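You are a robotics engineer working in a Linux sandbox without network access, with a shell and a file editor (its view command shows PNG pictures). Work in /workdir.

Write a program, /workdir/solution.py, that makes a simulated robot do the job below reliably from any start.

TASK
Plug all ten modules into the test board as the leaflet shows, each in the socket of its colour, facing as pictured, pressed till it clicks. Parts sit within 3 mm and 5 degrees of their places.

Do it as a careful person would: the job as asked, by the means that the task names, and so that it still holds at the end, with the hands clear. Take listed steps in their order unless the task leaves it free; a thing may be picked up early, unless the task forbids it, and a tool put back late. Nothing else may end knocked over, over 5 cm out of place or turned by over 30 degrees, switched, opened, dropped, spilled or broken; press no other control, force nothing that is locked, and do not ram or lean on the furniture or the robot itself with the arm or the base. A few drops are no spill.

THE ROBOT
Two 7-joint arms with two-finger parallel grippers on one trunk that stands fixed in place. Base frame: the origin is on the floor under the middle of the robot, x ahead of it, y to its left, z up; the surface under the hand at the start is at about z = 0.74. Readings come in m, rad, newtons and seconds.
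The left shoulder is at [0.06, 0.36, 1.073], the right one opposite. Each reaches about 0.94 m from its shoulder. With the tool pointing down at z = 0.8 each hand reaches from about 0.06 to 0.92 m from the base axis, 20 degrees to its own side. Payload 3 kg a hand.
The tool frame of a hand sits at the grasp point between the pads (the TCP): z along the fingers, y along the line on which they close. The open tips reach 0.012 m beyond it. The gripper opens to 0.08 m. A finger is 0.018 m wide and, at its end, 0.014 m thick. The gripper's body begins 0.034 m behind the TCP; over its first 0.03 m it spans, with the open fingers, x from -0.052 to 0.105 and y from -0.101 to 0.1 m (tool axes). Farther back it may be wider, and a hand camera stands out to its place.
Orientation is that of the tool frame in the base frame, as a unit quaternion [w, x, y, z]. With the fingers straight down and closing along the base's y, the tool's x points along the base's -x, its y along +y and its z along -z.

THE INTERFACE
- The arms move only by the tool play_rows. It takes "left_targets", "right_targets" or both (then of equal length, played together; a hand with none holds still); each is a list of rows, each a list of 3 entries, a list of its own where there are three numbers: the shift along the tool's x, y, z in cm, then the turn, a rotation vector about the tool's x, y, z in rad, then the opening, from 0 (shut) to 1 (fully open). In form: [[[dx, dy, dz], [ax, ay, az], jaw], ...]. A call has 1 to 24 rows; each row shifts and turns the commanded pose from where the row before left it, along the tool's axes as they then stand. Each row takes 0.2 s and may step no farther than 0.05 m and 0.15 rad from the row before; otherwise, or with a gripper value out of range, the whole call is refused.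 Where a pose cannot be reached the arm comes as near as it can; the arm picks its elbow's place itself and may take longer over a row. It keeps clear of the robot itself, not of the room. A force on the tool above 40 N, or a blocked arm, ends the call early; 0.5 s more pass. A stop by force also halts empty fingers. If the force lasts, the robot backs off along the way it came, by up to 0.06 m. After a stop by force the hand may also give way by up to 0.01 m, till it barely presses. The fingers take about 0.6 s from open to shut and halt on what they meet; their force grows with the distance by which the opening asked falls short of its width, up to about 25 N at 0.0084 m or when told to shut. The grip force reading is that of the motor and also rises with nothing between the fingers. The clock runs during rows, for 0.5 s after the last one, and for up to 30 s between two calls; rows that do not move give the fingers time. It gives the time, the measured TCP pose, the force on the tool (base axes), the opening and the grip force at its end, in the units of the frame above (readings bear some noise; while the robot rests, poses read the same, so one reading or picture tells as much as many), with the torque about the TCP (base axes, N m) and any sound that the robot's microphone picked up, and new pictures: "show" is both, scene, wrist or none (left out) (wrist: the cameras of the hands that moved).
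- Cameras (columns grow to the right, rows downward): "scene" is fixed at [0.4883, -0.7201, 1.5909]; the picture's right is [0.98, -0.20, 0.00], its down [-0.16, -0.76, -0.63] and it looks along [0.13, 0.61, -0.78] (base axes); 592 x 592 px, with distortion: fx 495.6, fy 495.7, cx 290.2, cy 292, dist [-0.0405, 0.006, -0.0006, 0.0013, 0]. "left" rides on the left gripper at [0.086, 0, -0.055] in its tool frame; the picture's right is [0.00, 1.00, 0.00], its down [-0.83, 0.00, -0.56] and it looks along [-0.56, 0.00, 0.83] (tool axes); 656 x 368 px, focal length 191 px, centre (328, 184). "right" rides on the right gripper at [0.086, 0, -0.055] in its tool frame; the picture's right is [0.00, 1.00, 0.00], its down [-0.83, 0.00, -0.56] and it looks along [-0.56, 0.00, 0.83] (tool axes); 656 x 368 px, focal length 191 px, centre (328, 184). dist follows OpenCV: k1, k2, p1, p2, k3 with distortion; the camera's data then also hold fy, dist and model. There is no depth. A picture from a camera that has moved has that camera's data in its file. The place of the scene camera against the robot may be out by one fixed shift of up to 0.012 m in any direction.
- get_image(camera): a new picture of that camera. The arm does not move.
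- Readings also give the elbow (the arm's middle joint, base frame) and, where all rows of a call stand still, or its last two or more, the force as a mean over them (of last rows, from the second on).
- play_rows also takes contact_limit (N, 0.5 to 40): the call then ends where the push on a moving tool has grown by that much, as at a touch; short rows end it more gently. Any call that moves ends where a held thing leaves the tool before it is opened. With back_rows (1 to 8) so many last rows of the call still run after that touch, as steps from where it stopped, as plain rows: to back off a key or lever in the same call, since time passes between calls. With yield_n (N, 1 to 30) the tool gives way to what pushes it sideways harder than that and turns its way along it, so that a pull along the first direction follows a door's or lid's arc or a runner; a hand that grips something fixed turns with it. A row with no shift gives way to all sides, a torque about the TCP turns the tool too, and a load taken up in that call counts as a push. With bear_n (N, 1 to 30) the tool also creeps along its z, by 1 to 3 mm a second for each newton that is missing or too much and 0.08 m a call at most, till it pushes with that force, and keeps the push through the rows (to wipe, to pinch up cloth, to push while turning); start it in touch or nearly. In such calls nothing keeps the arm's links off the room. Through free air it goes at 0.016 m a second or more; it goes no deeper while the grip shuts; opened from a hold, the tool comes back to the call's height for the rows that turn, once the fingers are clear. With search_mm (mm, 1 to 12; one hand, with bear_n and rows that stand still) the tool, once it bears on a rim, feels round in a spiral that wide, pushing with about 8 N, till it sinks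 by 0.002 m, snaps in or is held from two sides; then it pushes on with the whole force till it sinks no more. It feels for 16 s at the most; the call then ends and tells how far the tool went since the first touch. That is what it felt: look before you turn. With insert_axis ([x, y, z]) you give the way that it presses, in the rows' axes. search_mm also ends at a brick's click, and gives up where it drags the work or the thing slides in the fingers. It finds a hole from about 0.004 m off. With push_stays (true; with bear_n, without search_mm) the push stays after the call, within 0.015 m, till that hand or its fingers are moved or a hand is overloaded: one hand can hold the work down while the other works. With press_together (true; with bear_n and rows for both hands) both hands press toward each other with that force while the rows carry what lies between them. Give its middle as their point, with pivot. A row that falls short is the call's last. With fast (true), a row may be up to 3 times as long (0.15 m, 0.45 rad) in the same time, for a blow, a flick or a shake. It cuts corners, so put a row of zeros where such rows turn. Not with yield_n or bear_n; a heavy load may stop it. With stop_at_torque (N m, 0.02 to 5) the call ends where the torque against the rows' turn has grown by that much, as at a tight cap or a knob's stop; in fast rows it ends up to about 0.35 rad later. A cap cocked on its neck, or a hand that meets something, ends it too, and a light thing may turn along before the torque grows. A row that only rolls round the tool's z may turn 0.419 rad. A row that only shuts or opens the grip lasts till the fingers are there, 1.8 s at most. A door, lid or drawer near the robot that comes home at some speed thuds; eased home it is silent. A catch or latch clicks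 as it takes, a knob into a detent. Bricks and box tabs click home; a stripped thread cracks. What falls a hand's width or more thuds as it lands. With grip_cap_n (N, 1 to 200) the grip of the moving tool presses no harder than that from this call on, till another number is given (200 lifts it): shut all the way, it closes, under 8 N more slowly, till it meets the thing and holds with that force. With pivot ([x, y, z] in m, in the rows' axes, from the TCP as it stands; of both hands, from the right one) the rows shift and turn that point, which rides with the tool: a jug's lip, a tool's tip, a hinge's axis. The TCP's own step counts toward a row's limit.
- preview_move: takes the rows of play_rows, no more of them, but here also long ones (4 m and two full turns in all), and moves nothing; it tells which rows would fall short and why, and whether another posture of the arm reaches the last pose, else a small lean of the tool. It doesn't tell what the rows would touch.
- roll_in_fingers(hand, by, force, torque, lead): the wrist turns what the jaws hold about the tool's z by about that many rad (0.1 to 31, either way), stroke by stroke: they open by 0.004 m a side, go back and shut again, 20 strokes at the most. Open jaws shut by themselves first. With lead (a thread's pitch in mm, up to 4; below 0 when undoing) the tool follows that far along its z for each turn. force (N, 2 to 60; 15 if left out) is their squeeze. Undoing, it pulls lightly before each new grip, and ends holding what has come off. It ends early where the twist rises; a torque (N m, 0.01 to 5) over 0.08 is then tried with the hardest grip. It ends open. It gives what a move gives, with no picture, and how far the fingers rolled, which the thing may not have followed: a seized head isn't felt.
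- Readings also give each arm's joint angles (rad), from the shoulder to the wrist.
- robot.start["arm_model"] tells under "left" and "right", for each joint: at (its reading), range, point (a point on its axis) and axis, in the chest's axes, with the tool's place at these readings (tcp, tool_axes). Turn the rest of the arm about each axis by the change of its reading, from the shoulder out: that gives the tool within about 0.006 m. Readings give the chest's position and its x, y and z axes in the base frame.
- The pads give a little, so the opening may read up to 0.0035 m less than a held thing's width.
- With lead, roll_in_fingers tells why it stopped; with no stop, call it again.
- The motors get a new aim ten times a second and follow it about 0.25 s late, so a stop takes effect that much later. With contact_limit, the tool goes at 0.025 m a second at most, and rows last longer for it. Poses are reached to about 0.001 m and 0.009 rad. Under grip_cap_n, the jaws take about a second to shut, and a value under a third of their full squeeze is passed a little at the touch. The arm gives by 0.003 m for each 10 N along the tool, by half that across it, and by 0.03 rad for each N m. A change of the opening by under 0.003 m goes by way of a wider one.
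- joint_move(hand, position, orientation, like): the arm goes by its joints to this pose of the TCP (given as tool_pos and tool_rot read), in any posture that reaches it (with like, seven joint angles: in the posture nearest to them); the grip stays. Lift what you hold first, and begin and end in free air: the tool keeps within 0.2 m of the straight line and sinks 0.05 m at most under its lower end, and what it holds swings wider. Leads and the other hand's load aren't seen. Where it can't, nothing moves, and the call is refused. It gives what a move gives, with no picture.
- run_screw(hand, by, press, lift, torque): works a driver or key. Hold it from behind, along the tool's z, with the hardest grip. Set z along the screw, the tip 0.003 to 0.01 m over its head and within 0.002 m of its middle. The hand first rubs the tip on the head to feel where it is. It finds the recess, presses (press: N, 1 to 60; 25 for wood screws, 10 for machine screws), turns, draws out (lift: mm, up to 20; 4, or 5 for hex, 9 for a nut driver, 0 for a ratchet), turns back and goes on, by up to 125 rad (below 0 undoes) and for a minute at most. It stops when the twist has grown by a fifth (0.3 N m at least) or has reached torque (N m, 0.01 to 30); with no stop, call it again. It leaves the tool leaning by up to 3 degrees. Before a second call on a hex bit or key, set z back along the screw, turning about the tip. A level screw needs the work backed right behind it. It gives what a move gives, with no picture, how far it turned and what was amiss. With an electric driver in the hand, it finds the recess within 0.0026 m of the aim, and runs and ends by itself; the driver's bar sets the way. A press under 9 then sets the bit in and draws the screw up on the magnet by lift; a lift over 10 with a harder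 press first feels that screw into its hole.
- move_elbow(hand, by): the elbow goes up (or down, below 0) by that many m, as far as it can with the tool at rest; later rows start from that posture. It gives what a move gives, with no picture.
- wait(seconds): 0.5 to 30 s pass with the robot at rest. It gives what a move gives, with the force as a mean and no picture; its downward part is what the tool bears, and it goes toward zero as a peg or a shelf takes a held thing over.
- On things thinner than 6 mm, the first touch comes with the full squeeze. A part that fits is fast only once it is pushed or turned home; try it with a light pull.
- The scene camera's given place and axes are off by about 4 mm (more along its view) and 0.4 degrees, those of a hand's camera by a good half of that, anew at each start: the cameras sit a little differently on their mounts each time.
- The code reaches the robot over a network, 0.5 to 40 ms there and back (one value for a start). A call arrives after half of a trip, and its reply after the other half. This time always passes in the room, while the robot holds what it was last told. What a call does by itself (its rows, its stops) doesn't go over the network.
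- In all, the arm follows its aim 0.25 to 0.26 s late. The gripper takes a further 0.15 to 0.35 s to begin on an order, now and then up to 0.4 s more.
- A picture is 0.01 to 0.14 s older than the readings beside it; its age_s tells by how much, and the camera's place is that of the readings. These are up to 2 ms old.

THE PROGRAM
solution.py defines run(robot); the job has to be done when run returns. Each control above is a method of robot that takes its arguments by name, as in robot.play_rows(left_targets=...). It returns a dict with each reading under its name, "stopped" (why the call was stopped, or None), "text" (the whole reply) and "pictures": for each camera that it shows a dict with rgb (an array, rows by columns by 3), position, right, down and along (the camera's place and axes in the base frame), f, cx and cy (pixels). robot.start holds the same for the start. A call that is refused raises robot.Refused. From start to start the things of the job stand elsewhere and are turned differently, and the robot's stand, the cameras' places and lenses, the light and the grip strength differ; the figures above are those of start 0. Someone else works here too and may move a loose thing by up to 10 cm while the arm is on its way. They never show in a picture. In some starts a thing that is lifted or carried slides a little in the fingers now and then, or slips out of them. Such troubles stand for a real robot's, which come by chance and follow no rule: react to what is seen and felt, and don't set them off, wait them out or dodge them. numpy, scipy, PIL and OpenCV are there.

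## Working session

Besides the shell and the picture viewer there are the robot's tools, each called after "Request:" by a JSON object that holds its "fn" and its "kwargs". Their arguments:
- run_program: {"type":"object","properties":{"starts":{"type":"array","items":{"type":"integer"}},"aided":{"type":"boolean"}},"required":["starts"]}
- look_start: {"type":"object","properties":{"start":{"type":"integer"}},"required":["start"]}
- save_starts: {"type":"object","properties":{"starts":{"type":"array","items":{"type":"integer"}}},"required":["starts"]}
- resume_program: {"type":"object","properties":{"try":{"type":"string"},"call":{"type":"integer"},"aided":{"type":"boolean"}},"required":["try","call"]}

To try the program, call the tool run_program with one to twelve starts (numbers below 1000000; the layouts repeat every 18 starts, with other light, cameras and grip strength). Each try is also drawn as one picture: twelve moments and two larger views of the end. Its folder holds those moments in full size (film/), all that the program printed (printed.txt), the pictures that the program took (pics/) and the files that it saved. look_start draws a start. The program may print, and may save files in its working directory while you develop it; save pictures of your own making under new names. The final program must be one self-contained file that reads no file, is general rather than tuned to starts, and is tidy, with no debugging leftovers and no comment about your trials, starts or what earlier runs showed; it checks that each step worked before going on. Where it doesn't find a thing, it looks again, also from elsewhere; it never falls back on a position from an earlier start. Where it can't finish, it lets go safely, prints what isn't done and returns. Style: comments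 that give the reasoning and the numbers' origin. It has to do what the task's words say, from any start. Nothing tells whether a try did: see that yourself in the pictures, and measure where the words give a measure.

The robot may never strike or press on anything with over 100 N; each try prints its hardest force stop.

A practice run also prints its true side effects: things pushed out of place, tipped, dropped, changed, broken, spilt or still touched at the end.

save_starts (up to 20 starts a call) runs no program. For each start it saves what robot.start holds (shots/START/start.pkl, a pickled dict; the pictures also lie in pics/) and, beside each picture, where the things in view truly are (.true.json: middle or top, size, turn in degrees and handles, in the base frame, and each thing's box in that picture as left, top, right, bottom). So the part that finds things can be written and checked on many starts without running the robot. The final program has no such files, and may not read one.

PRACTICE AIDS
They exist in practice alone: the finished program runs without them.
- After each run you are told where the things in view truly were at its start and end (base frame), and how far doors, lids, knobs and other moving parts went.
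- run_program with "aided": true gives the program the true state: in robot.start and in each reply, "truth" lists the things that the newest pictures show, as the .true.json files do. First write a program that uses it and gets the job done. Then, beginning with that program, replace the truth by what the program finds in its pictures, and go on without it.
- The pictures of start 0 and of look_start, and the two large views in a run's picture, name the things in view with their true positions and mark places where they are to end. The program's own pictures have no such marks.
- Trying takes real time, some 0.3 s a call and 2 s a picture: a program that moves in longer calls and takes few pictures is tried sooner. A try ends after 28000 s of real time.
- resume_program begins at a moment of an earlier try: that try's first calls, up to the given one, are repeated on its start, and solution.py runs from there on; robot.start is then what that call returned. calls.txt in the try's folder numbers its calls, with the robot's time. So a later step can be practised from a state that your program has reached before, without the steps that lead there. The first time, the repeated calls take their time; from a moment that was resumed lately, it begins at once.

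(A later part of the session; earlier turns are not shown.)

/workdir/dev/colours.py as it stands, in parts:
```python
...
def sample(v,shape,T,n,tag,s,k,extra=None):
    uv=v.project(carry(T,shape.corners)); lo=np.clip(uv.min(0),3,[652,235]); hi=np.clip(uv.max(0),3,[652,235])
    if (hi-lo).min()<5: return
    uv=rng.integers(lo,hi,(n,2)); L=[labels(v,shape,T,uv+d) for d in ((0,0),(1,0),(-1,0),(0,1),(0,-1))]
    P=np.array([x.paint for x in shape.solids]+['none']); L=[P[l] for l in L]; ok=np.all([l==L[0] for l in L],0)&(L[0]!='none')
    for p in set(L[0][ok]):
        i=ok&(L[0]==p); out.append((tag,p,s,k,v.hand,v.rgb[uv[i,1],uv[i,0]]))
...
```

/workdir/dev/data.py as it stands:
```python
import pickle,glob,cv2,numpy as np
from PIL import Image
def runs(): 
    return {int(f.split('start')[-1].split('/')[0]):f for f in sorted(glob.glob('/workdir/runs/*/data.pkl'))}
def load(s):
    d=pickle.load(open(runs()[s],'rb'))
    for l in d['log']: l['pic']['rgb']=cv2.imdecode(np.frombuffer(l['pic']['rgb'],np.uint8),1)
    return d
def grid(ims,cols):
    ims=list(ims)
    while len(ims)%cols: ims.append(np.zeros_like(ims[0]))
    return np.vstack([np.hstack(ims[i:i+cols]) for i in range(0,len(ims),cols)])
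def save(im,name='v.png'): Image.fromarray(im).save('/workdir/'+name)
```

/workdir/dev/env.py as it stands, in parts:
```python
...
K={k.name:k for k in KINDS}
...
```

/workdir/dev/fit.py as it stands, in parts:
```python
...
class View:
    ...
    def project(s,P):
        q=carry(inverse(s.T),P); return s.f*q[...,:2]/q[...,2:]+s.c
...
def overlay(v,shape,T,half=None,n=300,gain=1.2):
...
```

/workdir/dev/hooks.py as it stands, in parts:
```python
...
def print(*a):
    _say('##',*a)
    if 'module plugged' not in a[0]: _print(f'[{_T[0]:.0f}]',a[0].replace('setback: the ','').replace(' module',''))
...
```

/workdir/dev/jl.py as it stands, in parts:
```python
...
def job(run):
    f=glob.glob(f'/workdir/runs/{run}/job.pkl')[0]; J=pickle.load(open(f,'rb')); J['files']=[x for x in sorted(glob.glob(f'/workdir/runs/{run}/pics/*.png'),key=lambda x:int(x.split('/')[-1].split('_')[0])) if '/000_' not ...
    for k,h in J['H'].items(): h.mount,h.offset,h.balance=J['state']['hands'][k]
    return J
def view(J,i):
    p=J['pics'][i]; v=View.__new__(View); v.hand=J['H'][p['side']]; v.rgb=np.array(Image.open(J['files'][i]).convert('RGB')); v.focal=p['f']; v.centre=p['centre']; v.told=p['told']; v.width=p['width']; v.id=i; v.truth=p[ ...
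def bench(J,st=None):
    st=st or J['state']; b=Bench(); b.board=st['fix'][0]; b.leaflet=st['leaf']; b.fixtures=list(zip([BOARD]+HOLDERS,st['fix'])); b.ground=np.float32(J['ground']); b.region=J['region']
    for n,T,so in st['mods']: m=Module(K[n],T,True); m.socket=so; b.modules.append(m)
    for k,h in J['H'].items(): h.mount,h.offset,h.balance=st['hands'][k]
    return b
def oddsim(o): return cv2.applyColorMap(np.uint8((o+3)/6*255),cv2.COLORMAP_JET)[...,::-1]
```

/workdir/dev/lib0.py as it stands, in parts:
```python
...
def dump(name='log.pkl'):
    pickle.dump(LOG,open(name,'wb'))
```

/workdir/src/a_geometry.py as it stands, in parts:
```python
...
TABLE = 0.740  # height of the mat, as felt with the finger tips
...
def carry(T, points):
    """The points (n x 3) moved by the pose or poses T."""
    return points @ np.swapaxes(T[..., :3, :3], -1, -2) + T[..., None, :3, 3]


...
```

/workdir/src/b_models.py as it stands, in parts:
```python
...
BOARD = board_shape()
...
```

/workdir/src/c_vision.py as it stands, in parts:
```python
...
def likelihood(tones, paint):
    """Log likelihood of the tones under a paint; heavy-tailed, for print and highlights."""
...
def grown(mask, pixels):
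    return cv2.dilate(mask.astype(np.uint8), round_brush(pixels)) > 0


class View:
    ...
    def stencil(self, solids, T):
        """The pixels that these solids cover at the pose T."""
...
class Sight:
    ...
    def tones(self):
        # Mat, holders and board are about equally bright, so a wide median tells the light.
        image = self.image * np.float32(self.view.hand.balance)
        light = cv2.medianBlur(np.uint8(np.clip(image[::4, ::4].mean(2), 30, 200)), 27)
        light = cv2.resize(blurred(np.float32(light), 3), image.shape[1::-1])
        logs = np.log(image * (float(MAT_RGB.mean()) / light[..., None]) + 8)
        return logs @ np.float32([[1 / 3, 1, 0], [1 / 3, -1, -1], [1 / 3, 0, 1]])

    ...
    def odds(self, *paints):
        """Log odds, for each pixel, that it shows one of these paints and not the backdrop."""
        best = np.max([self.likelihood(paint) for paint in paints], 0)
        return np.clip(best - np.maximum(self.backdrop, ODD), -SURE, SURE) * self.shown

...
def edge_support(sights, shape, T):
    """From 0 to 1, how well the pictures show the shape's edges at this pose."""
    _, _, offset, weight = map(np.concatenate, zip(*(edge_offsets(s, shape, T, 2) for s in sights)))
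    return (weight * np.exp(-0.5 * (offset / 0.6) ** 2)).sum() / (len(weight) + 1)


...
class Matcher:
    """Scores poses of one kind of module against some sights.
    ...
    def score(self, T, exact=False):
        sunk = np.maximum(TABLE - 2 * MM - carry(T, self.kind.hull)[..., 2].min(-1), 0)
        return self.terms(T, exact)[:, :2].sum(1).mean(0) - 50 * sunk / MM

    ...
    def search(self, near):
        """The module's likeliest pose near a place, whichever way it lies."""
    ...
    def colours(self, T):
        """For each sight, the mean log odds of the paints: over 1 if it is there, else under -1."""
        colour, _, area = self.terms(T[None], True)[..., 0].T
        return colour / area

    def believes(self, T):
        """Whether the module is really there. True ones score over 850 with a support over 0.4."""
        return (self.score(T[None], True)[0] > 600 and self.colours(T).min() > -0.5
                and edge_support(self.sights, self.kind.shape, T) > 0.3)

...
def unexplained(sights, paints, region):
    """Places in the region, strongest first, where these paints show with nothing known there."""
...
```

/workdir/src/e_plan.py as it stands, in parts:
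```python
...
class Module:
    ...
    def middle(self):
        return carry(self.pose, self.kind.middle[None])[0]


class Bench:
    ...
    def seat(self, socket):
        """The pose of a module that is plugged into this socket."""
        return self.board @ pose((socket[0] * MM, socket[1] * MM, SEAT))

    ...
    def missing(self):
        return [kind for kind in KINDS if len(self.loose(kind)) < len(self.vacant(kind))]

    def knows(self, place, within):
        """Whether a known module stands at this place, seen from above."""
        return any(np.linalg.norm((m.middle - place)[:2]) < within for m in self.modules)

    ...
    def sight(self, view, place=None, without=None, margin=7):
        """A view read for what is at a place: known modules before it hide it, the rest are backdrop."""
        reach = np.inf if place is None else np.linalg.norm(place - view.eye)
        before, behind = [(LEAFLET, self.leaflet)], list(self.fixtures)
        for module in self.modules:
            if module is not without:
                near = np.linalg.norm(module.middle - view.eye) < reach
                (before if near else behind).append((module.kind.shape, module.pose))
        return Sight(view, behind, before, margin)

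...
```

```bash
cd /workdir; cat src/b_models.py; cat dev/hooks.py; cat dev/jl.py; cat dev/env.py; cat dev/ed.py; cat dev/L; cat dev/x_drop.py
```

```text
# -------------------------------------------------------------------- models
# Sizes are in mm, measured by fitting edges to hand camera pictures. A module's frame lies in
# the middle of its pin's foot, and when it is plugged its axes are the board's: x to the
# right, y away from the robot. Pins and sockets are trapezoids with the wide side in front.

def wire_loop():
    """The red loop on the power plug: five bends of a wire 4 mm thick."""
    bends = [(25, 0)] + [(29.6, a) for a in np.radians([0, 45, 90, 135, 180])] + [(25, np.pi)]
    u = np.radians(np.arange(22.5, 360, 45))
    radius = 4.5 + 2 * np.cos(u)
    rings = [np.stack([radius * np.cos(a), 2 * np.sin(u), z + radius * np.sin(a)], 1)
             for z, a in bends]
    return [Solid("red", np.vstack(pair)) for pair in zip(rings, rings[1:])]


class Kind:
    """A kind of module: its looks, the part that can be gripped and its sockets."""

    def __init__(self, name, pin, body, sockets, housing, solids):
        self.name, self.pin, self.sockets, self.housing = name, pin, sockets, housing
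        self.shape = Shape([trapezoid("pin", *pin, (0, 9))] + solids)
        self.hull = self.shape.corners[ConvexHull(self.shape.corners).vertices]
        self.paints = sorted({solid.paint for solid in self.shape.solids})
        width, depth, bottom, top = body
        self.body = np.array([[-width / 2, -depth / 2, bottom], [width / 2, depth / 2, top]]) * MM
        self.middle = self.body.mean(0)


# In the leaflet's order. The features stand where the leaflet has them.
KINDS = [
    Kind("blue", (22, 18, 5), (30, 12, 9, 36), [(-80, 42), (-40, 42), (40, 42), (80, 42)],
         (27.7, 12.3),
         [box("black", 30, 12, (9, 11)), box("black", 30, (1, 2.6), (11, 36)),
          box("blue", 28, (-6, 1), (13, 35))]
         + [box("black", (x - 2.8, x + 2.8), (2.6, 5), (z - 3.5, z + 3.5))
            for x in (-9, 0, 9) for z in (19, 29)]),
    Kind("black", (9, 6, 6), (13.2, 13.2, 12, 36), [(0, 42)], (15.4, 13.6),
         [box("black", 16, 14, (9, 12)), disc("black", 0, 0, 6.6, (12, 35.5)),
          disc("white", 0, 0, 5.2, (35.5, 36)), box("stripe", 3.6, (-6.7, -6), (14, 34))]),
    Kind("teal", (27, 23.5, 8), (36, 36, 9, 28), [(0, -22.3)], (33.7, 14.1),
         [box("teal", 36, 36, (9, 28), 1.5), box("white", 6.3, (-6.4, 1.6), (28, 28.2)),
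          prism("white", [(-8, 1.6), (8, 1.6), (0, 12)], (28, 28.2))]
         + [disc("black", x, y, 1.8, (28, 28.2), 8) for x in (-13.2, 13.2) for y in (-13.2, 13.2)]),
    Kind("beige", (14, 10, 7), (26, 26, 9, 22), [(-68, -3.6)], (19.9, 13.3),
         [box("metal", 26, 26, (9, 16)), box("beige", 24, 24, (16, 22), 0.7),
          box("white", 17, 17, (22, 22.1)), disc("metal", 0, -2.6, 1.3, (22.1, 22.5), 8)]),
    Kind("purple", (18, 14.5, 6.8), (32, 22, 9, 24), [(68, -3.7)], (24.4, 13.7),
         [box("purple", 32, 22, (9, 20)), disc("gold", 11.3, 0, 3, (20, 24))]
         + [box("purple", (-16, 6), (y - 0.8, y + 0.8), (20, 24)) for y in np.linspace(-10, 10, 7)]),
    Kind("white", (17, 13.5, 4.8), (28, 14, 9, 24), [(-68, -46.3)], (24, 11),
         [box("white", 28, 14, (9, 24), 1), disc("gold", 9.5, 0, 2.4, (24, 26.5), 6),
          disc("black", 9.5, 0, 1.5, (26.5, 37), 8)]),
    Kind("yellow", (14.5, 11, 8), (21, 12, 9, 25), [(68, -46.3)], (21.2, 14.6),
         [box("yellow", 21, 12, (9, 25), 1)] + wire_loop()),
]

SEAT, RIM = 16.3 * MM, 24.6 * MM  # over the table: a plugged module's foot, a socket's rim


def board_shape():
    solids = [box("steel", 243, 163.4, (0, 5.8)), box("green", 200, 136, (14.4, 16))]
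    for kind in KINDS:
        (w, d), (front, back, depth) = kind.housing, kind.pin
        for x, y in kind.sockets:
            solids += [box(kind.name, (x - w / 2, x + w / 2), (y - d / 2, y + d / 2), (16, 24.6)),
                       trapezoid("hole", front + 0.5, back + 0.4, depth + 0.4, (24.6, 24.7), x, y)]
    return Shape(solids, 2 * MM)


def holder_shape(size, pockets):
    solids = [box("grey", *size, (0, 6))]
    for x, y, w, d in pockets:
        solids += [box(paint, (x - w / 2 + wall, x + w / 2 - wall), (y - d / 2 + wall, y + d / 2 - wall), zs)
                   for paint, wall, zs in (("pocket", 0, (6, 16)), ("hole", 3, (16, 16.1)))]
    return Shape(solids, 2 * MM)


BOARD = board_shape()
HOLDERS = [  # the larger one first, since the smaller one would also fit on it
    holder_shape((180, 250), [(-50, 75, 21.5, 14.5), (45, 95, 13.5, 16.5), (-50, -5, 24.5, 12.5),
                              (45, 5, 15.5, 34.5), (-50, -85, 14.5, 25.5), (45, -85, 22, 15.5)]),
    holder_shape((175, 180), [(-42.5, 45, 29.5, 12.5), (42.5, 45, 12.5, 29.5),
                              (-42.5, -45, 12.5, 29.5), (42.5, -45, 29.5, 12.5)]),
]
# The leaflet leans back by 30 degrees; its frame lies under the middle of its lower edge.
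LEAFLET = Shape([Solid("paper", [(x, y, z) for x in (-210, 210)
                                 for y, z in ((0, 0), (0, 5), (150, 265), (193, 0))])], 5 * MM)


# The hand camera in the tool's frame; its axes are the picture's right, down and along.
LENS = pose((0.086, 0, -0.055), turn(-34 * DEG * Y) @ turn(90 * DEG * Z))


@functools.lru_cache(None)
def hand_shape(inner, outer):
    """The hand with its fingers anywhere between two openings (mm), in the tool's frame."""
    solids = [Solid("hand", [(x, y, z) for y in (-101, 101)
                             for x, z in ((-32, -34), (32, -34), (-52, -42), (-52, -90), (45, -90))]),
              Solid("hand", [(x, y, z) for y in (-25, 25)
                             for x, z in ((30, -40), (70, -46), (99, -51), (106, -64), (30, -100))]),
              disc("hand", 0, 0, 62, (-260, -90), 8)]
    for side in (-1, 1):
        near, far = side * inner / 2, side * (outer / 2 + 14.5)
        solids += [Solid("hand", [(s * x, y, z) for s in (-1, 1) for y in (near, far)
                                  for x, z in ((6.5, 12.3), (9.2, 9), (9.2, -6))]),
                   Solid("hand", [(s * x, y, z) for s in (-1, 1) for x, y, z in (
                       (9.5, near + side * 9, -4), (9.5, far, -4),
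                       (13, near + side * 9, -34), (13, far + side * 18, -34))])]
    return Shape(solids, 3 * MM)


# ---- development hooks (not part of the final program)
import pickle as _pk, time as _tm, traceback as _tb, sys as _sys
_EL=[]; _CAP=[2700]; _LOG=[]; _PICS=[]; _T=[None]; _TR=[]; _t0=_tm.time()
def _say(*a):
    open('log.txt','a').write(f'[{_T[0]:6.1f}] '+' '.join(str(x) for x in a)+'\n')
_print=print
def print(*a):
    _say('##',*a)
    if 'module plugged' not in a[0]: _print(f'[{_T[0]:.0f}]',a[0].replace('setback: the ','').replace(' module',''))
def _r(a,n=1): return np.round(np.asarray(a,float),n).tolist()
def _err(A,B):
    e=inverse(A)@B; return _r(e[:3,3]*1e3),_r(np.degrees(turn_vector(e[:3,:3])))
def _true(kind,T):
    best=None
    for t in _TR:
        if t['name'].split()[0]==kind.name and max(t['size'])<0.05:
            c=carry(T,np.array([[0,0,t['size'][2]/2]]))[0]-t['centre']
            if best is None or np.linalg.norm(c)<np.linalg.norm(best[0]): best=(c,t)
    if best is None: return 'notruth'
    c,t=best; tilt=np.degrees(np.arccos(np.clip(T[2,2],-1,1)))
    return f"TRUE d{_r(c*1e3)} yaw{np.degrees(near_angle(np.arctan2(T[1,0],T[0,0])-t['yaw']*DEG,0)):.0f} tilt{tilt:.0f}/{t.get('tilt')}"
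class _Robot:
    def __init__(s,r): s.r=r; s.start=r.start; s.Refused=r.Refused; _T[0]=r.start['t']; s.n=0
    def __getattr__(s,name):
        def call(**k):
            s.n+=1
            if _T[0]>_CAP[0]: _CAP[0]=1e9; raise Stuck('dev time cap')
            try: out=getattr(s.r,name)(**k)
            except s.Refused as e: _say('REFUSED',name,e); raise
            _T[0]=out.get('t',_T[0])
            if out.get('truth') is not None and name=='get_image':
                t=out['truth']; _TR[:]=t['things'] if isinstance(t,dict) else t
            if name=='play_rows':
                side='left' if 'left_targets' in k else 'right'; opt={a:b for a,b in k.items() if not a.endswith('targets')}
                extra=[l for l in out['text'].split('\n') if l.startswith(('heard','stopped','the ','stops'))]
                _say(f'  c{s.n} {side[0]} {len(k[side+"_targets"])}r',{a:b for a,b in opt.items() if a!='insert_axis'} or '',out[side+'_tool_pos'],'F',out[side+'_contact_force'],'w',out[side+'_gripper_width'],*(e[:110] for e in extra))
                el=out[side+'_elbow']; q=out[side+'_joint angles']; _EL.append((_T[0],side,el,q,out[side+'_tool_pos']))
                if abs(el[1])>0.5 or el[2]<1.0: _say('ELBOW',side,el,q)
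                for w in ('leant','blocked'):
                    if w in out['text']: _say('CONTACT',out['text'][out['text'].index(w)-80:][:220].replace('\n',' | ')); _print(f'[{_T[0]:.0f}] CONTACT',w)
            elif name=='preview_move':
                if 'every row is in reach' not in out['text']: _say('  preview:',out['text'][:260].replace('\n',' | '))
            elif name=='joint_move': _say(f'joint_move',out['stopped'],[e[2:4] for e in _EL if e[1]==k['hand']][-1],out[k['hand']+'_joint angles'])
            return out
        return call
def _wrap(cls,name,before=None,after=None):
    f=getattr(cls,name)
    def g(*a,**k):
        if before: before(*a,**k)
        out=f(*a,**k)
        if after: after(out,*a,**k)
        return out
    setattr(cls,name,g)
def _look(v,h):
    v.id=len(_PICS); _PICS.append(dict(side=h.side,f=v.focal,centre=v.centre,told=v.told,width=v.width,truth=list(_TR),t=_T[0])); _say(f'  pic {v.id}')
_wrap(Hand,'look',after=_look)
def _state(job): return dict(mods=[(m.kind.name,m.pose,m.socket) for m in job.bench.modules],fix=[T for _,T in job.bench.fixtures],leaf=job.bench.leaflet,hands={h.side:(h.mount,h.offset,h.balance) for h in job.hands})
_JOB=[None]
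def _rec(tag,m,T,**k): _LOG.append(dict(tag=tag,kind=m.kind.name,pics=[s.view.id for s in m.sights],T=T,state=_state(_JOB[0]),t=_T[0],**k))
def _bel(out,m,T):
    _rec('believes',m,T,out=out); _say('believes',out,m.kind.name,_r(T[:3,3],3),'up',_r(T[2,:3],2),int(m.score(T[None],True)[0]),_r(m.colours(T)),_r(edge_support(m.sights,m.kind.shape,T),2))
_wrap(Matcher,'believes',after=_bel)
def _conf(out,m,T):
    seen=fit_edges(m.sights,m.kind.shape,T,FREE); mid=carry(np.array([T,seen]),m.kind.middle[None])[:,0]
    _rec('confirms',m,T,out=out); _say('confirms',out,m.kind.name,'off',[_r(np.linalg.norm(np.diff(s.view.project(mid),axis=0))) for s in m.sights],_r(m.colours(seen)),_r(edge_support(m.sights,m.kind.shape,seen),2),_true(m.kind,T))
_wrap(Matcher,'confirms',after=_conf)
def _inhand(tag,h):
    v=h.look(); T=h.pose@inverse(h.grip); _LOG.append(dict(tag=tag,kind=h.load.kind.name,pics=[v.id],T=T,grip=h.grip,state=_state(_JOB[0]),t=_T[0])); _say(tag,h.load.kind.name,_true(h.load.kind,T))
_wrap(Job,'pick',after=lambda o,j,p:_inhand('lifted',p.hand))
_wrap(Job,'bring',after=lambda o,j,h,*a:_inhand('inhand',h))
def _plugged(o,j,h,so):
    h.look(); m=[m for m in j.bench.modules if m.socket==so][0]; _say('seated',m.kind.name,_true(m.kind,m.pose))
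_wrap(Job,'plug',after=_plugged)
_sits=misfit
def misfit(S,kind,seat):
    out=_sits(S,kind,seat); seen=fit_edges(S,kind.shape,seat,FREE,(4,3,2,1.5))
    _LOG.append(dict(tag='sits',kind=kind.name,pics=[s.view.id for s in S],T=seat,state=_state(_JOB[0]),t=_T[0],out=out)); _say('sits',_r(out,2),kind.name,_err(seat,seen),_r(edge_support(S,kind.shape,seen),2),_true(kind,seat)); return out
_wrap(Matcher,'facing',after=lambda out,m,T:(_rec('facing',m,out[0],out=out[1]),_say('facing',m.kind.name,out[1],len(m.sights),_true(m.kind,out[0]))))
_wrap(Job,'pick',before=lambda j,p:_say('PICK',p.module.kind.name,p.hand.side,f'cost {p.cost:.1f} axis {int(abs(p.grip[1,1])>.5)} pitch {lean_angle(p.grip)/DEG:.0f} lean {lean_angle(p.module.pose@p.grip)/DEG:.0f}',_r(p.grip[:3,3]*1e3),'open',p.opening,'socket',p.socket,'goal',_r((p.module.pose@p.grip)[:3,3],4)))
_wrap(Job,'bring',after=lambda out,j,h,*a:_say('brought',_r(out[:3,3],4),'up',_r(out[2,:3],2),'tcp goal',_r((out@h.grip)[:3,3],4),f'lean {lean_angle(out@h.grip)/DEG:.0f}'))
for _n in ('survey','put_down','inspect','recover','park'): _wrap(Job,_n,before=lambda j,*a,_n=_n,**k:(_n!='park' or [h for h in j.out if h is not k.get('but')]) and _say(_n.upper()))
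_wrap(Job,'follow_lead',before=lambda j,s:_say('LEAD',_r(s,3)))
_wrap(Job,'recognise',before=lambda j,v,s,*k:_say('RECOGNISE',_r(s,3)))
_wrap(Job,'__init__',after=lambda o,j,r:_JOB.__setitem__(0,j))
_wrap(Bench,'shows',after=lambda o,b,v:b.fixtures and _say('shows',o,[_r(edge_support([Sight(x) for x in v],*f),2) for f in b.fixtures],'board',_r(b.board[:3,3],4),[_r(h.offset*1e3) for h in _JOB[0].hands]))
_run=run
def run(robot):
    r=_Robot(robot)
    try: _run(r)
    except Exception: _print(_tb.format_exc()[-1200:])
    _print(f'end t={_T[0]:.0f} calls {r.n} pics {len(_PICS)} real {_tm.time()-_t0:.0f} cpu {_tm.process_time():.0f}')
    _pk.dump(dict(el=_EL,log=_LOG,pics=_PICS,state=_state(_JOB[0]),ground=_JOB[0].bench.ground.astype(np.float16),region=_JOB[0].bench.region,start={k:v for k,v in robot.start.items() if k!='pictures'}),open('job.pkl','wb'))
from env import *
class FH:
    def __init__(s,side): s.side=side
def job(run):
    f=glob.glob(f'/workdir/runs/{run}/job.pkl')[0]; J=pickle.load(open(f,'rb')); J['files']=[x for x in sorted(glob.glob(f'/workdir/runs/{run}/pics/*.png'),key=lambda x:int(x.split('/')[-1].split('_')[0])) if '/000_' not in x]; J['H']={k:FH(k) for k in('left','right')}
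    for k,h in J['H'].items(): h.mount,h.offset,h.balance=J['state']['hands'][k]
    return J
def view(J,i):
    p=J['pics'][i]; v=View.__new__(View); v.hand=J['H'][p['side']]; v.rgb=np.array(Image.open(J['files'][i]).convert('RGB')); v.focal=p['f']; v.centre=p['centre']; v.told=p['told']; v.width=p['width']; v.id=i; v.truth=p['truth']; return v
def bench(J,st=None):
    st=st or J['state']; b=Bench(); b.board=st['fix'][0]; b.leaflet=st['leaf']; b.fixtures=list(zip([BOARD]+HOLDERS,st['fix'])); b.ground=np.float32(J['ground']); b.region=J['region']
    for n,T,so in st['mods']: m=Module(K[n],T,True); m.socket=so; b.modules.append(m)
    for k,h in J['H'].items(): h.mount,h.offset,h.balance=st['hands'][k]
    return b
def oddsim(o): return cv2.applyColorMap(np.uint8((o+3)/6*255),cv2.COLORMAP_JET)[...,::-1]
import glob,pickle,time,sys,types,os
os.environ.setdefault('OMP_NUM_THREADS','1'); os.environ.setdefault('OPENBLAS_NUM_THREADS','1')
from data import *
cv2.setNumThreads(1)
open('/tmp/sol_%d.py'%os.getpid(),'w').write(''.join(open(f).read() for f in sorted(glob.glob('/workdir/src/*.py'))))
exec(compile(open('/tmp/sol_%d.py'%os.getpid()).read(),'/tmp/sol_%d.py'%os.getpid(),'exec'))
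np.set_printoptions(suppress=True,linewidth=200)
class FakeHand:
    def __init__(s,side): s.side=side; s.mount=np.eye(4); s.offset=np.zeros(3); s.balance=np.ones(3); s.w=0.08
    def read(s,n): return s.w
def overlay(v,things,T=None,half=None,n=300,gain=1.2):
    shape,T=things[0]
    uv=v.project(carry(T,shape.corners)); c=(uv.min(0)+uv.max(0))/2; h=half or np.ptp(uv,axis=0).max()/2*1.4
    k=n/(2*h); M=np.array([[k,0,n/2-k*c[0]],[0,k,n/2-k*c[1]]])
    im=(np.clip((cv2.warpAffine(v.rgb,M,(n,n),flags=cv2.INTER_CUBIC)/255.)**0.7*gain,0,1)*255).astype(np.uint8)
    for shape,T in things:
        i=shape.outline((inverse(T)@v.pose)[:3,3])
        for u in v.project(carry(T,shape.points[i]))@M[:,:2].T+M[:,2]:
            x,y=int(round(u[0])),int(round(u[1]))
            if 0<=x<n and 0<=y<n: im[y:y+1,x:x+2]=(255,40,40)
    return im
def err(A,B):
    e=inverse(A)@B; return (e[:3,3]*1e3).round(1),np.degrees(turn_vector(e[:3,:3])).round(1)
K={k.name:k for k in KINDS}
def scene(s):
    d=load(s); F=pickle.load(open(f'/workdir/dev/cache/fix{s}.pkl','rb')); H={k:FakeHand(k) for k in('left','right')}
    for k,h in H.items(): vars(h).update(F['hands'][k])
    for l in d['log']: l['v']=View(H[l['side']],l['pic'])
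    d['fix']=[(BOARD,F['board'])]+list(zip(HOLDERS[::-1],F['holders'])); d['leaf']=[(LEAFLET,F['leaf'])]; d['F']=F; d['H']=H
    d['mods']=[]
    for t in d['things']:
        if max(t['size'])>0.05: continue
        ks=[l for l in d['log'] if l['tag']==(t['name'],tuple(t['centre']))]
        ks=[l for l in ks if any(a['centre']==t['centre'] for a in l['truth'])]
        if len(ks)>=2: d['mods'].append((t,K[t['name'].split()[0]],[l['v'] for l in ks]))
    return d
def terr(t,kind,T):
    c=carry(T,np.array([[0,0,t['size'][2]/2]]))[0]-t['centre']; tilt=np.degrees(np.arccos(np.clip(T[2,2],-1,1)))
    return c*1e3,np.degrees(near_angle(np.arctan2(T[1,0],T[0,0])-t['yaw']*DEG,0))*(abs(T[2,0])<0.9),tilt-t['tilt']
def sub(f,a,b):
    s=open(f).read(); assert s.count(a)==1,(f,a,s.count(a)); open(f,'w').write(s.replace(a,b))
def cut(f,a,b,new=''):
    s=open(f).read(); assert s.count(a)==1,(f,a,s.count(a)); i=s.index(a); j=s.index(b,i) if b else len(s); open(f,'w').write(s[:i]+new+s[j:])
a,b,c,d,e,f=['/workdir/src/'+n for n in('a_geometry.py','b_models.py','c_vision.py','d_hand.py','e_plan.py','f_job.py')]; h='/workdir/dev/hooks.py'
#!/bin/sh
# L run from to [all]
if [ -n "$4" ]; then cat /workdir/runs/$1/log.txt; else grep -v "^\[ *[0-9.]*\]   \(c[0-9]\|pic\)" /workdir/runs/$1/log.txt | grep -v "PARK\|RECOGNISE"; fi | cut -c1-${W:-210} | awk -F'[][]' -v a=$2 -v b=$3 '$2>=a && $2<=b'
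def _data(robot):
    job=Job(robot); b=job.bench; rng=np.random.default_rng(int(abs(robot.start['left_tool_pos'][0])*1e4+abs(robot.start['right_tool_pos'][1])*1e5)); k=int(rng.choice([1,3,4,5,6,7,7])); print('DEV fill',k) if 0 else _print('fill',k)
    while len(b.plugged())<k:
        try: job.step()
        except Setback as w: print(f'setback: {w}'); job.recover()
    if k>=5:
        m=[m for m in b.plugged() if m.kind.name=='black'][0]; vs=job.look_at(m.middle,5)
        b.modules.remove(m); _LOG.append(dict(tag='drop',kind='black',lead=[],pics=[v.id for v in vs],spot=m.middle,centre=m.middle,tilt=0,state=_state(job),t=_T[0])); b.modules.append(m)
    for m in sorted(b.loose(),key=lambda m:rng.random())[:5]:
        try:
            P=sorted(job.planner.move_plans(m),key=lambda p:p.cost)
            if not P: continue
            h=P[0].hand; job.turn_to(h); job.pick(P[0])
            spot=carry(b.board,np.array([[rng.uniform(-90,90),rng.uniform(-55,60),30]])*MM)[0]
            job.travel(h,[pose(spot,attitude(y)) for y in rng.uniform(-1.5,1.5,5)])
            h.load=None; h.set_opening(OPEN); h.play(rest=5)
        except Setback as w:
            print(f'setback: {w}'); job.recover()
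            if any(h.load for h in job.hands): job.put_down([h for h in job.hands if h.load][0]); continue
            if not job.leads: continue
            spot=job.leads.pop()
        spot=np.r_[spot[:2],TABLE+18*MM]; lead=job.look_at(spot,3); seen={}
        for v in lead:
            for t in _PICS[v.id]['truth']:
                if t['name'].split()[0]==m.kind.name and max(t['size'])<0.05 and not any(o.kind is m.kind and np.linalg.norm(o.middle-t['centre'])<0.012 for o in b.modules): seen=t
        if not seen: _print('unseen',m.kind.name); continue
        c=np.array(seen['centre']); near=np.r_[c[:2]+rng.normal(size=2)*0.005,TABLE+18*MM]; vs=job.look_at(near,5)
        _LOG.append(dict(tag='drop',kind=m.kind.name,lead=[v.id for v in lead],pics=[v.id for v in vs],spot=spot,near=near,centre=c,tilt=seen['tilt'],yaw=seen['yaw'],state=_state(job),t=_T[0]))
        M=Matcher(m.kind,[b.sight(v,c) for v in vs]); T=M.search(c); off=np.linalg.norm(carry(T,np.array([[0,0,seen['size'][2]/2]]))[0]-c)
        _print(m.kind.name,_r((c-spot)[:2]*1e3,0),seen['tilt'],_r(off*1e3)); m.pose=T; b.modules.append(m)
    job.park()
_run=_data
```

```bash
cd /workdir/dev; cat > tdrop.py <<'EOF'
from jl import *
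runs=sys.argv[1:]
for run in runs:
    J=job(run)
    for n,e in enumerate(J['log']):
        if e['tag']!='drop' or not e['lead']: continue
        b=bench(J,e['state']); kind=K[e['kind']]; c=e['centre']; lead=[view(J,i) for i in e['lead']]; vs=[view(J,i) for i in e['pics']]
        paints={p for k in b.missing() for p in k.paints}-{"pin","metal","stripe","gold"}
        spots=unexplained([b.sight(v) for v in lead],paints,b.region)
        d=np.linalg.norm((spots-c)[:,:2],axis=1)*1e3 if len(spots) else np.array([])
        print(run,n,kind.name,'missing',[k.name for k in b.missing()],'moved',np.linalg.norm((c-e['spot'])[:2]*1e3).round(),'z',round((c[2]-TABLE)*1e3),'tilt',e['tilt'],'spots',d.round()[:8],[b.knows(s,0.015) for s in spots[:8]])
        for tag,V,spot in (('lead',lead,e['spot']),('near',vs[:3],e['near'])):
            S=[b.sight(v,spot) for v in V]; M=Matcher(kind,S); T=M.search(spot); mid=carry(T,kind.middle[None])[0]
            if np.linalg.norm((mid-spot)[:2])>0.01: T=M.search(mid); mid=carry(T,kind.middle[None])[0]
            print('    ',tag,M.believes(T),'off',np.linalg.norm((mid-c)*1e3).round(),int(M.score(T[None],True)[0]),M.colours(T).round(1),round(edge_support(S,kind.shape,T),2),flush=True)
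EOF
(timeout 550 python tdrop.py 019_start212 019_start213 019_start215 > /tmp/a.txt 2>&1 &) ; timeout 550 python tdrop.py 019_start218 019_start220 019_start222 > /tmp/b.txt 2>&1; sleep 5; cat /tmp/a.txt /tmp/b.txt
```

```text
019_start212 49 beige missing ['beige'] moved 60.0 z 10 tilt 38 spots [4.] [False]
     lead True off 5.0 2323 [2.6 1.7 2.9] 0.41
     near True off 6.0 2502 [2.8 2.8 2.2] 0.39
019_start212 52 purple missing ['purple'] moved 38.0 z 27 tilt 90 spots [9.] [False]
     lead True off 4.0 1584 [1.6 0.8 0.7] 0.47
     near True off 4.0 2061 [1.7 1.7 1.7] 0.46
019_start212 55 yellow missing ['yellow'] moved 108.0 z 10 tilt 76 spots [1.] [False]
     lead False off 99.0 -641 [-3. -0. -3.] 0.07
     near True off 2.0 1760 [2.1 2.5 2.5] 0.5
019_start212 58 white missing ['white'] moved 55.0 z 7 tilt 88 spots [  3. 113. 230. 199. 333.] [False, False, False, False, False]
     lead True off 2.0 1639 [2.7 2.6 0.8] 0.62
     near True off 2.0 2120 [2.7 2.6 2.4] 0.63
019_start212 61 teal missing ['teal'] moved 66.0 z 23 tilt 155 spots [  9. 220.  66.  82. 115. 411.] [False, False, False, False, True, False]
     lead True off 4.0 4083 [2.4 2.5 2.6] 0.45
     near True off 4.0 3796 [1.7 2.2 2.7] 0.47
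019_start213 46 beige missing ['beige'] moved 24.0 z 29 tilt 90 spots [  1. 127.  81.  93. 114.] [False, False, True, False, False]
     lead True off 5.0 997 [0.7 0.5 0.3] 0.46
     near True off 5.0 1128 [0.4 0.3 1.1] 0.47
019_start213 49 purple missing ['purple'] moved 115.0 z 16 tilt 90 spots [5.] [False]
     lead False off 134.0 -209 [-0.5 -1.2 -0.3] 0.43
     near True off 5.0 2411 [2.1 2.2 2.1] 0.38
019_start213 52 yellow missing ['yellow'] moved 179.0 z 6 tilt 90 spots [10. 42.] [False, False]
     lead False off 184.0 23 [-0.2  0.1 -0. ] 0.22
     near True off 2.0 1936 [2.5 2.6 2.6] 0.53
019_start213 55 white missing ['white'] moved 28.0 z 23 tilt 104 spots [  3. 210. 172. 162. 125. 186.  52. 255.] [False, False, False, False, False, False, False, False]
     lead True off 3.0 1821 [2.2 2.2 2. ] 0.51
     near True off 3.0 1854 [2.  2.5 2.3] 0.51
019_start213 58 teal missing ['teal'] moved 98.0 z 34 tilt 90 spots [ 11.  88.  98. 120. 202.] [False, True, True, True, False]
     lead False off 73.0 -1596 [-1.2 -2.9 -0.2] 0.11
     near True off 5.0 2084 [0.4 2.1 0.9] 0.39
019_start215 43 beige missing ['beige'] moved 58.0 z 13 tilt 90 spots [167.   4.  81.  65.] [False, False, False, False]
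     lead False off 87.0 -149 [-1.1  0.8 -2.1] 0.24
019_start218 55 yellow missing ['yellow'] moved 112.0 z 6 tilt 90 spots [120.  12.] [True, False]
     lead False off 113.0 20 [-0. -0. -0.] 0.49
     near True off 3.0 1928 [2.4 2.6 2.5] 0.61
019_start218 58 white missing ['white'] moved 15.0 z 27 tilt 90 spots [  6. 320. 276. 376. 452. 230. 139. 135.] [False, False, False, False, False, False, False, False]
     lead True off 3.0 1791 [2.4 1.9 1.8] 0.63
     near True off 4.0 1704 [2.3 2.1 1.7] 0.61
019_start218 61 purple missing ['purple'] moved 36.0 z 27 tilt 90 spots [4.] [False]
     lead True off 3.0 1731 [2.1 0.6 0.7] 0.54
     near True off 3.0 1744 [1.8 1.8 0.8] 0.6
019_start218 64 beige missing ['beige'] moved 19.0 z 27 tilt 19 spots [  5. 406. 471. 360.] [False, False, False, False]
     lead True off 5.0 1835 [1.5 0.4 1.9] 0.69
     near True off 5.0 1889 [2.  1.2 0.9] 0.69
019_start220 43 beige missing ['beige'] moved 5.0 z 26 tilt 38 spots [2.] [False]
     lead True off 5.0 1993 [2.7 1.  1.3] 0.53
     near True off 5.0 2333 [2.  2.7 1.4] 0.6
019_start220 51 purple missing ['purple'] moved 92.0 z 11 tilt 90 spots [4.] [False]
     lead False off 119.0 361 [-0.  -0.6 -0.5] 0.48
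     near True off 4.0 3075 [2.5 2.6 2.5] 0.49
019_start222 53 yellow missing ['yellow'] moved 25.0 z 26 tilt 94 spots [16.] [True]
     lead True off 3.0 1325 [2.4 1.8 1.5] 0.52
     near True off 3.0 1272 [1.2 2.1 2. ] 0.62
019_start222 56 purple missing ['purple'] moved 31.0 z 27 tilt 90 spots [3.] [False]
     lead True off 5.0 1821 [1.3 1.  2. ] 0.35
     near True off 4.0 2037 [1.8 1.4 1.8] 0.43
019_start222 59 white missing ['white'] moved 0.0 z 34 tilt 0 spots [ 16. 234. 207. 247. 230. 294. 142. 267.] [False, False, False, False, False, False, False, False]
     lead True off 2.0 1325 [2.5 2.3 0.7] 0.48
     near True off 2.0 1678 [2.4 2.6 2.3] 0.55
019_start222 62 beige missing ['beige'] moved 71.0 z 11 tilt 180 spots [  1. 159.  89.] [False, False, False]
     lead False off 110.0 -269 [-2.9  0.  -0. ] 0.4
     near True off 3.0 2611 [2.6 2.6 2.6] 0.55
```

```bash
cd /workdir/dev; cat /tmp/a.txt | tail -12; cat > tblk.py <<'EOF'
from jl import *
ims=[]
for run in ['019_start212','019_start218','019_start222']:
    J=job(run)
    for n,e in enumerate(J['log']):
        if e['tag']!='drop' or e['lead']: continue
        b=bench(J,e['state']); kind=K['black']; c=e['centre']; vs=[view(J,i) for i in e['pics']]; T=b.seat((0,42))
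        S=[b.sight(v,c) for v in vs]; M=Matcher(kind,S)
        print(run,int(M.score(T[None],True)[0]),M.colours(T).round(1),round(edge_support(S,kind.shape,T),2))
        for s in S[:3]:
            v=s.view; ims.append(overlay(v,[(kind.shape,T)],half=40,n=200)); rgb=v.rgb; v.rgb=oddsim(s.odds('black')); ims.append(overlay(v,[(kind.shape,T)],half=40,n=200,gain=1)); v.rgb=rgb
            uv=v.project(carry(T,np.array([[0,0,0.025]]))); print('   tone',sample(s.tones,uv).round(2),'black',sample(s.likelihood('black'),uv).round(1),'backdrop',sample(s.backdrop,uv).round(1),'mat',sample(s.likelihood('mat'),uv).round(1))
save(grid(ims,6))
EOF
python tblk.py; grep -n "def grid" -A8 data.py; grep -n "def save" -A3 data.py
```

```text
019_start215 43 beige missing ['beige'] moved 58.0 z 13 tilt 90 spots [167.   4.  81.  65.] [False, False, False, False]
     lead False off 87.0 -149 [-1.1  0.8 -2.1] 0.24
     near True off 4.0 2186 [1.9 2.2 2.5] 0.49
019_start215 46 purple missing ['purple'] moved 150.0 z 12 tilt 180 spots [4.] [False]
     lead False off 186.0 85 [-0.1 -0.  -0.8] 0.53
     near True off 4.0 2537 [2.1 2.2 2.1] 0.44
019_start215 49 yellow missing ['yellow'] moved 78.0 z 6 tilt 90 spots [3.] [False]
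     lead False off 83.0 -159 [-0.7 -1.1 -0.9] 0.3
     near True off 2.0 1841 [2.4 2.4 2.4] 0.52
019_start215 52 white missing ['white'] moved 86.0 z 7 tilt 90 spots [  6. 201.  61. 279. 157. 247.] [False, False, False, False, False, False]
     lead False off 105.0 -101 [-0.3 -0.3 -0.4] 0.24
     near True off 3.0 2259 [2.9 2.8 2.6] 0.6
019_start212 405 [-0.3 -0.7 -0.7  0.  -0.2] 0.44
   tone [[ 3.66 -0.22 -0.01]] black [-0.7] backdrop [-0.2] mat [-4.9]
   tone [[ 3.3  -0.59 -0.02]] black [-7.3] backdrop [-1.6] mat [-11.5]
   tone [[ 3.47 -0.23  0.03]] black [-0.3] backdrop [-1.] mat [-4.6]
019_start218 496 [-0.6 -0.1  0.1  1.1 -0.2] 0.38
   tone [[ 3.25 -0.4  -0.14]] black [-5.6] backdrop [-1.2] mat [-10.4]
   tone [[ 3.75 -0.16  0.12]] black [2.8] backdrop [-0.8] mat [1.4]
   tone [[ 3.82 -0.15 -0.09]] black [-0.7] backdrop [1.] mat [-4.8]
019_start222 381 [-0.3  0.5 -0.5 -0.1 -0.5] 0.26
   tone [[ 3.64 -0.18 -0.12]] black [-1.7] backdrop [0.1] mat [-6.4]
   tone [[ 4.08 -0.05  0.  ]] black [4.] backdrop [1.] mat [0.3]
   tone [[ 3.29 -0.41 -0.18]] black [-6.2] backdrop [-1.] mat [-10.9]
9:def grid(ims,cols):
10-    ims=list(ims)
11-    while len(ims)%cols: ims.append(np.zeros_like(ims[0]))
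12-    return np.vstack([np.hstack(ims[i:i+cols]) for i in range(0,len(ims),cols)])
13-def save(im,name='v.png'): Image.fromarray(im).save('/workdir/'+name)
13:def save(im,name='v.png'): Image.fromarray(im).save('/workdir/'+name)
```

View /workdir/v.png

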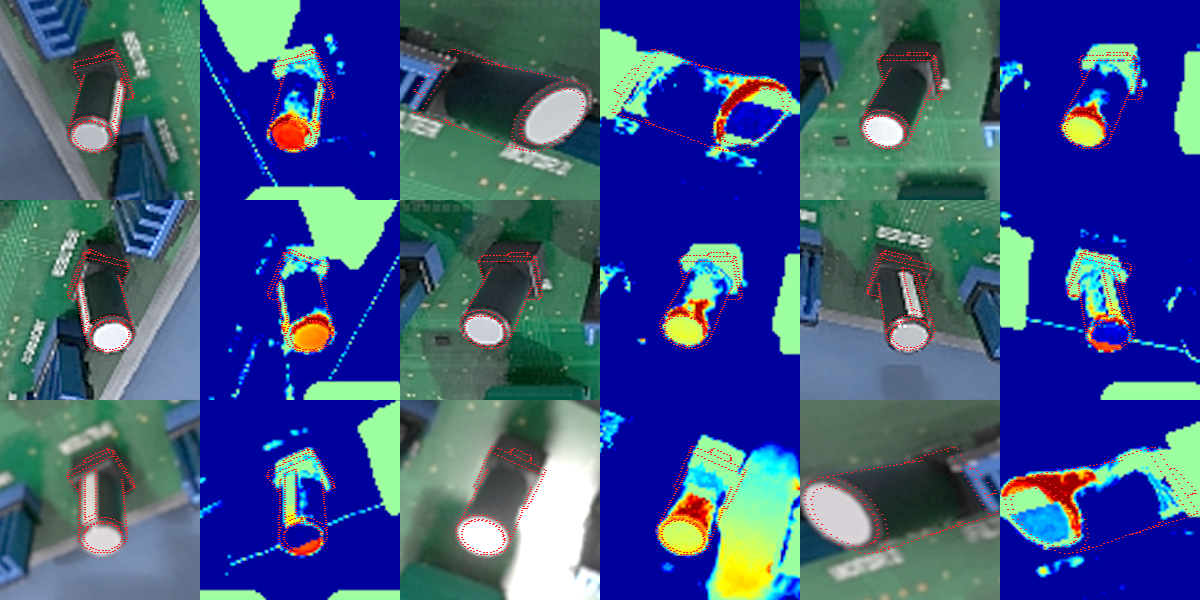

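```bash
cd /workdir/dev; cat > tblk2.py <<'EOF'
from jl import *
A=[];G=[];B=[]
for run in ['019_start212','019_start218','019_start222','019_start213','019_start215','019_start220']:
    J=job(run)
    for n,e in enumerate(J['log']):
        if e['tag']!='drop' or e['lead']: continue
        b=bench(J,e['state']); kind=K['black']; c=e['centre']; vs=[view(J,i) for i in e['pics']]; T=b.seat((0,42))
        for v in vs:
            s=b.sight(v,c); so=kind.shape.solids
            m=v.stencil([x for x in so if x.paint=='black'],T); m=~grown(~m,1)&~grown(v.stencil([x for x in so if x.paint in('white','stripe')],T),2)&(s.shown>0)
            A.append(s.tones[m])
            allm=[(mm.kind.shape,mm.pose) for mm in b.modules]+[(kind.shape,T)]
            g=v.stencil([BOARD.solids[1]],b.board); g=~grown(~g,3)&~grown(v.stencil(BOARD.solids[2:],b.board),3)&(s.shown>0)
            for sh,TT in allm: g&=~grown(v.stencil(sh.solids,TT),3)
            G.append(s.tones[g])
            print(run,m.sum(),np.percentile(A[-1],[10,50,90],axis=0).T.round(2).tolist() if m.sum() else '')
A=np.vstack(A);G=np.vstack(G)
print('all',np.percentile(A,[10,25,50,75,90],axis=0).T.round(2))
print('green',np.percentile(G,[1,3,10,50,90],axis=0).T.round(2)); D=G[G[:,0]<3.9]; print('dark green',len(D)/len(G),np.percentile(D,[10,25,50,75,90],axis=0).T.round(2))
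pickle.dump((A,G),open('/tmp/AG.pkl','wb'))
EOF
python tblk2.py; grep -h "believes" /workdir/runs/01[4-9]*/log.txt | awk '{print}' | wc -l; ls /workdir/runs/018_start200
```

```text
019_start212 320 [[3.32, 3.51, 3.76], [-0.44, -0.25, -0.07], [-0.12, -0.03, 0.02]]
019_start212 928 [[3.02, 3.27, 3.88], [-0.81, -0.45, -0.08], [-0.21, 0.05, 0.19]]
019_start212 413 [[3.3, 3.5, 4.41], [-0.53, -0.3, -0.04], [-0.11, -0.0, 0.07]]
019_start212 289 [[3.3, 3.45, 3.85], [-0.44, -0.22, -0.05], [-0.12, -0.05, 0.08]]
019_start212 430 [[3.25, 3.48, 4.09], [-0.35, -0.21, -0.05], [-0.06, 0.03, 0.16]]
019_start218 318 [[3.07, 3.23, 3.72], [-0.53, -0.41, -0.1], [-0.18, -0.03, 0.03]]
019_start218 412 [[3.62, 3.75, 4.23], [-0.4, -0.19, -0.04], [-0.02, 0.04, 0.1]]
019_start218 243 [[3.62, 3.7, 3.95], [-0.28, -0.15, -0.05], [-0.04, 0.01, 0.04]]
019_start218 432 [[3.81, 4.05, 4.82], [-0.1, -0.05, -0.01], [-0.0, 0.03, 0.09]]
019_start218 706 [[3.24, 3.57, 3.87], [-0.47, -0.22, -0.06], [-0.03, 0.09, 0.17]]
019_start222 259 [[3.42, 3.58, 4.03], [-0.5, -0.22, -0.04], [-0.11, -0.07, -0.01]]
019_start222 468 [[3.76, 3.98, 4.72], [-0.14, -0.06, -0.01], [-0.06, -0.03, -0.01]]
019_start222 1066 [[3.02, 3.31, 3.72], [-0.59, -0.33, -0.07], [-0.28, -0.08, 0.11]]
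019_start222 462 [[3.38, 3.62, 4.32], [-0.36, -0.19, -0.03], [-0.07, 0.02, 0.11]]
019_start222 369 [[3.29, 3.48, 3.77], [-0.4, -0.27, -0.09], [-0.21, -0.1, -0.01]]
019_start213 309 [[3.21, 3.42, 3.8], [-0.36, -0.2, -0.02], [-0.09, -0.01, 0.04]]
019_start213 360 [[2.99, 3.21, 3.75], [-0.6, -0.42, -0.07], [-0.14, 0.07, 0.27]]
019_start213 393 [[3.3, 3.51, 4.47], [-0.28, -0.15, -0.05], [-0.1, -0.02, 0.03]]
019_start213 285 [[3.34, 3.49, 3.72], [-0.27, -0.16, -0.03], [-0.07, -0.01, 0.08]]
019_start213 471 [[2.9, 3.09, 3.71], [-0.61, -0.35, -0.04], [-0.11, 0.14, 0.29]]
019_start215 244 [[3.35, 3.52, 3.99], [-0.64, -0.3, -0.06], [-0.29, -0.13, -0.02]]
019_start215 405 [[3.66, 3.86, 4.68], [-0.22, -0.1, -0.04], [-0.1, -0.03, -0.0]]
019_start215 883 [[2.96, 3.3, 3.61], [-0.59, -0.36, -0.12], [-0.06, 0.14, 0.29]]
019_start215 418 [[3.15, 3.47, 4.29], [-0.51, -0.3, -0.05], [-0.02, 0.06, 0.17]]
019_start215 320 [[3.23, 3.39, 3.71], [-0.5, -0.34, -0.1], [-0.1, -0.04, 0.1]]
019_start220 196 [[3.39, 3.67, 3.89], [-0.58, -0.14, -0.04], [-0.22, -0.1, -0.04]]
019_start220 335 [[3.26, 3.5, 3.98], [-0.33, -0.21, -0.04], [-0.13, -0.02, 0.08]]
019_start220 361 [[2.77, 2.96, 3.5], [-0.64, -0.34, -0.07], [-0.32, -0.11, 0.02]]
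019_start220 356 [[3.05, 3.34, 3.59], [-0.32, -0.19, -0.03], [-0.1, -0.03, 0.03]]
019_start220 267 [[3.55, 3.75, 4.23], [-0.42, -0.23, -0.05], [-0.25, -0.09, -0.03]]
all [[ 3.09  3.28  3.49  3.75  4.08]
 [-0.53 -0.38 -0.23 -0.1  -0.04]
 [-0.16 -0.07 -0.01  0.06  0.15]]
green [[ 3.3   3.6   4.    4.38  4.63]
 [-1.85 -1.62 -1.06 -0.66 -0.24]
 [-0.61 -0.55 -0.47 -0.36 -0.17]]
dark green 0.07040047891482255 [[ 3.24  3.42  3.66  3.81  3.87]
 [-1.87 -1.68 -1.36 -0.75 -0.47]
 [-0.63 -0.56 -0.47 -0.34 -0.25]]
428
calls.txt
film.png
job.pkl
log.txt
printed.txt
solution.py
```

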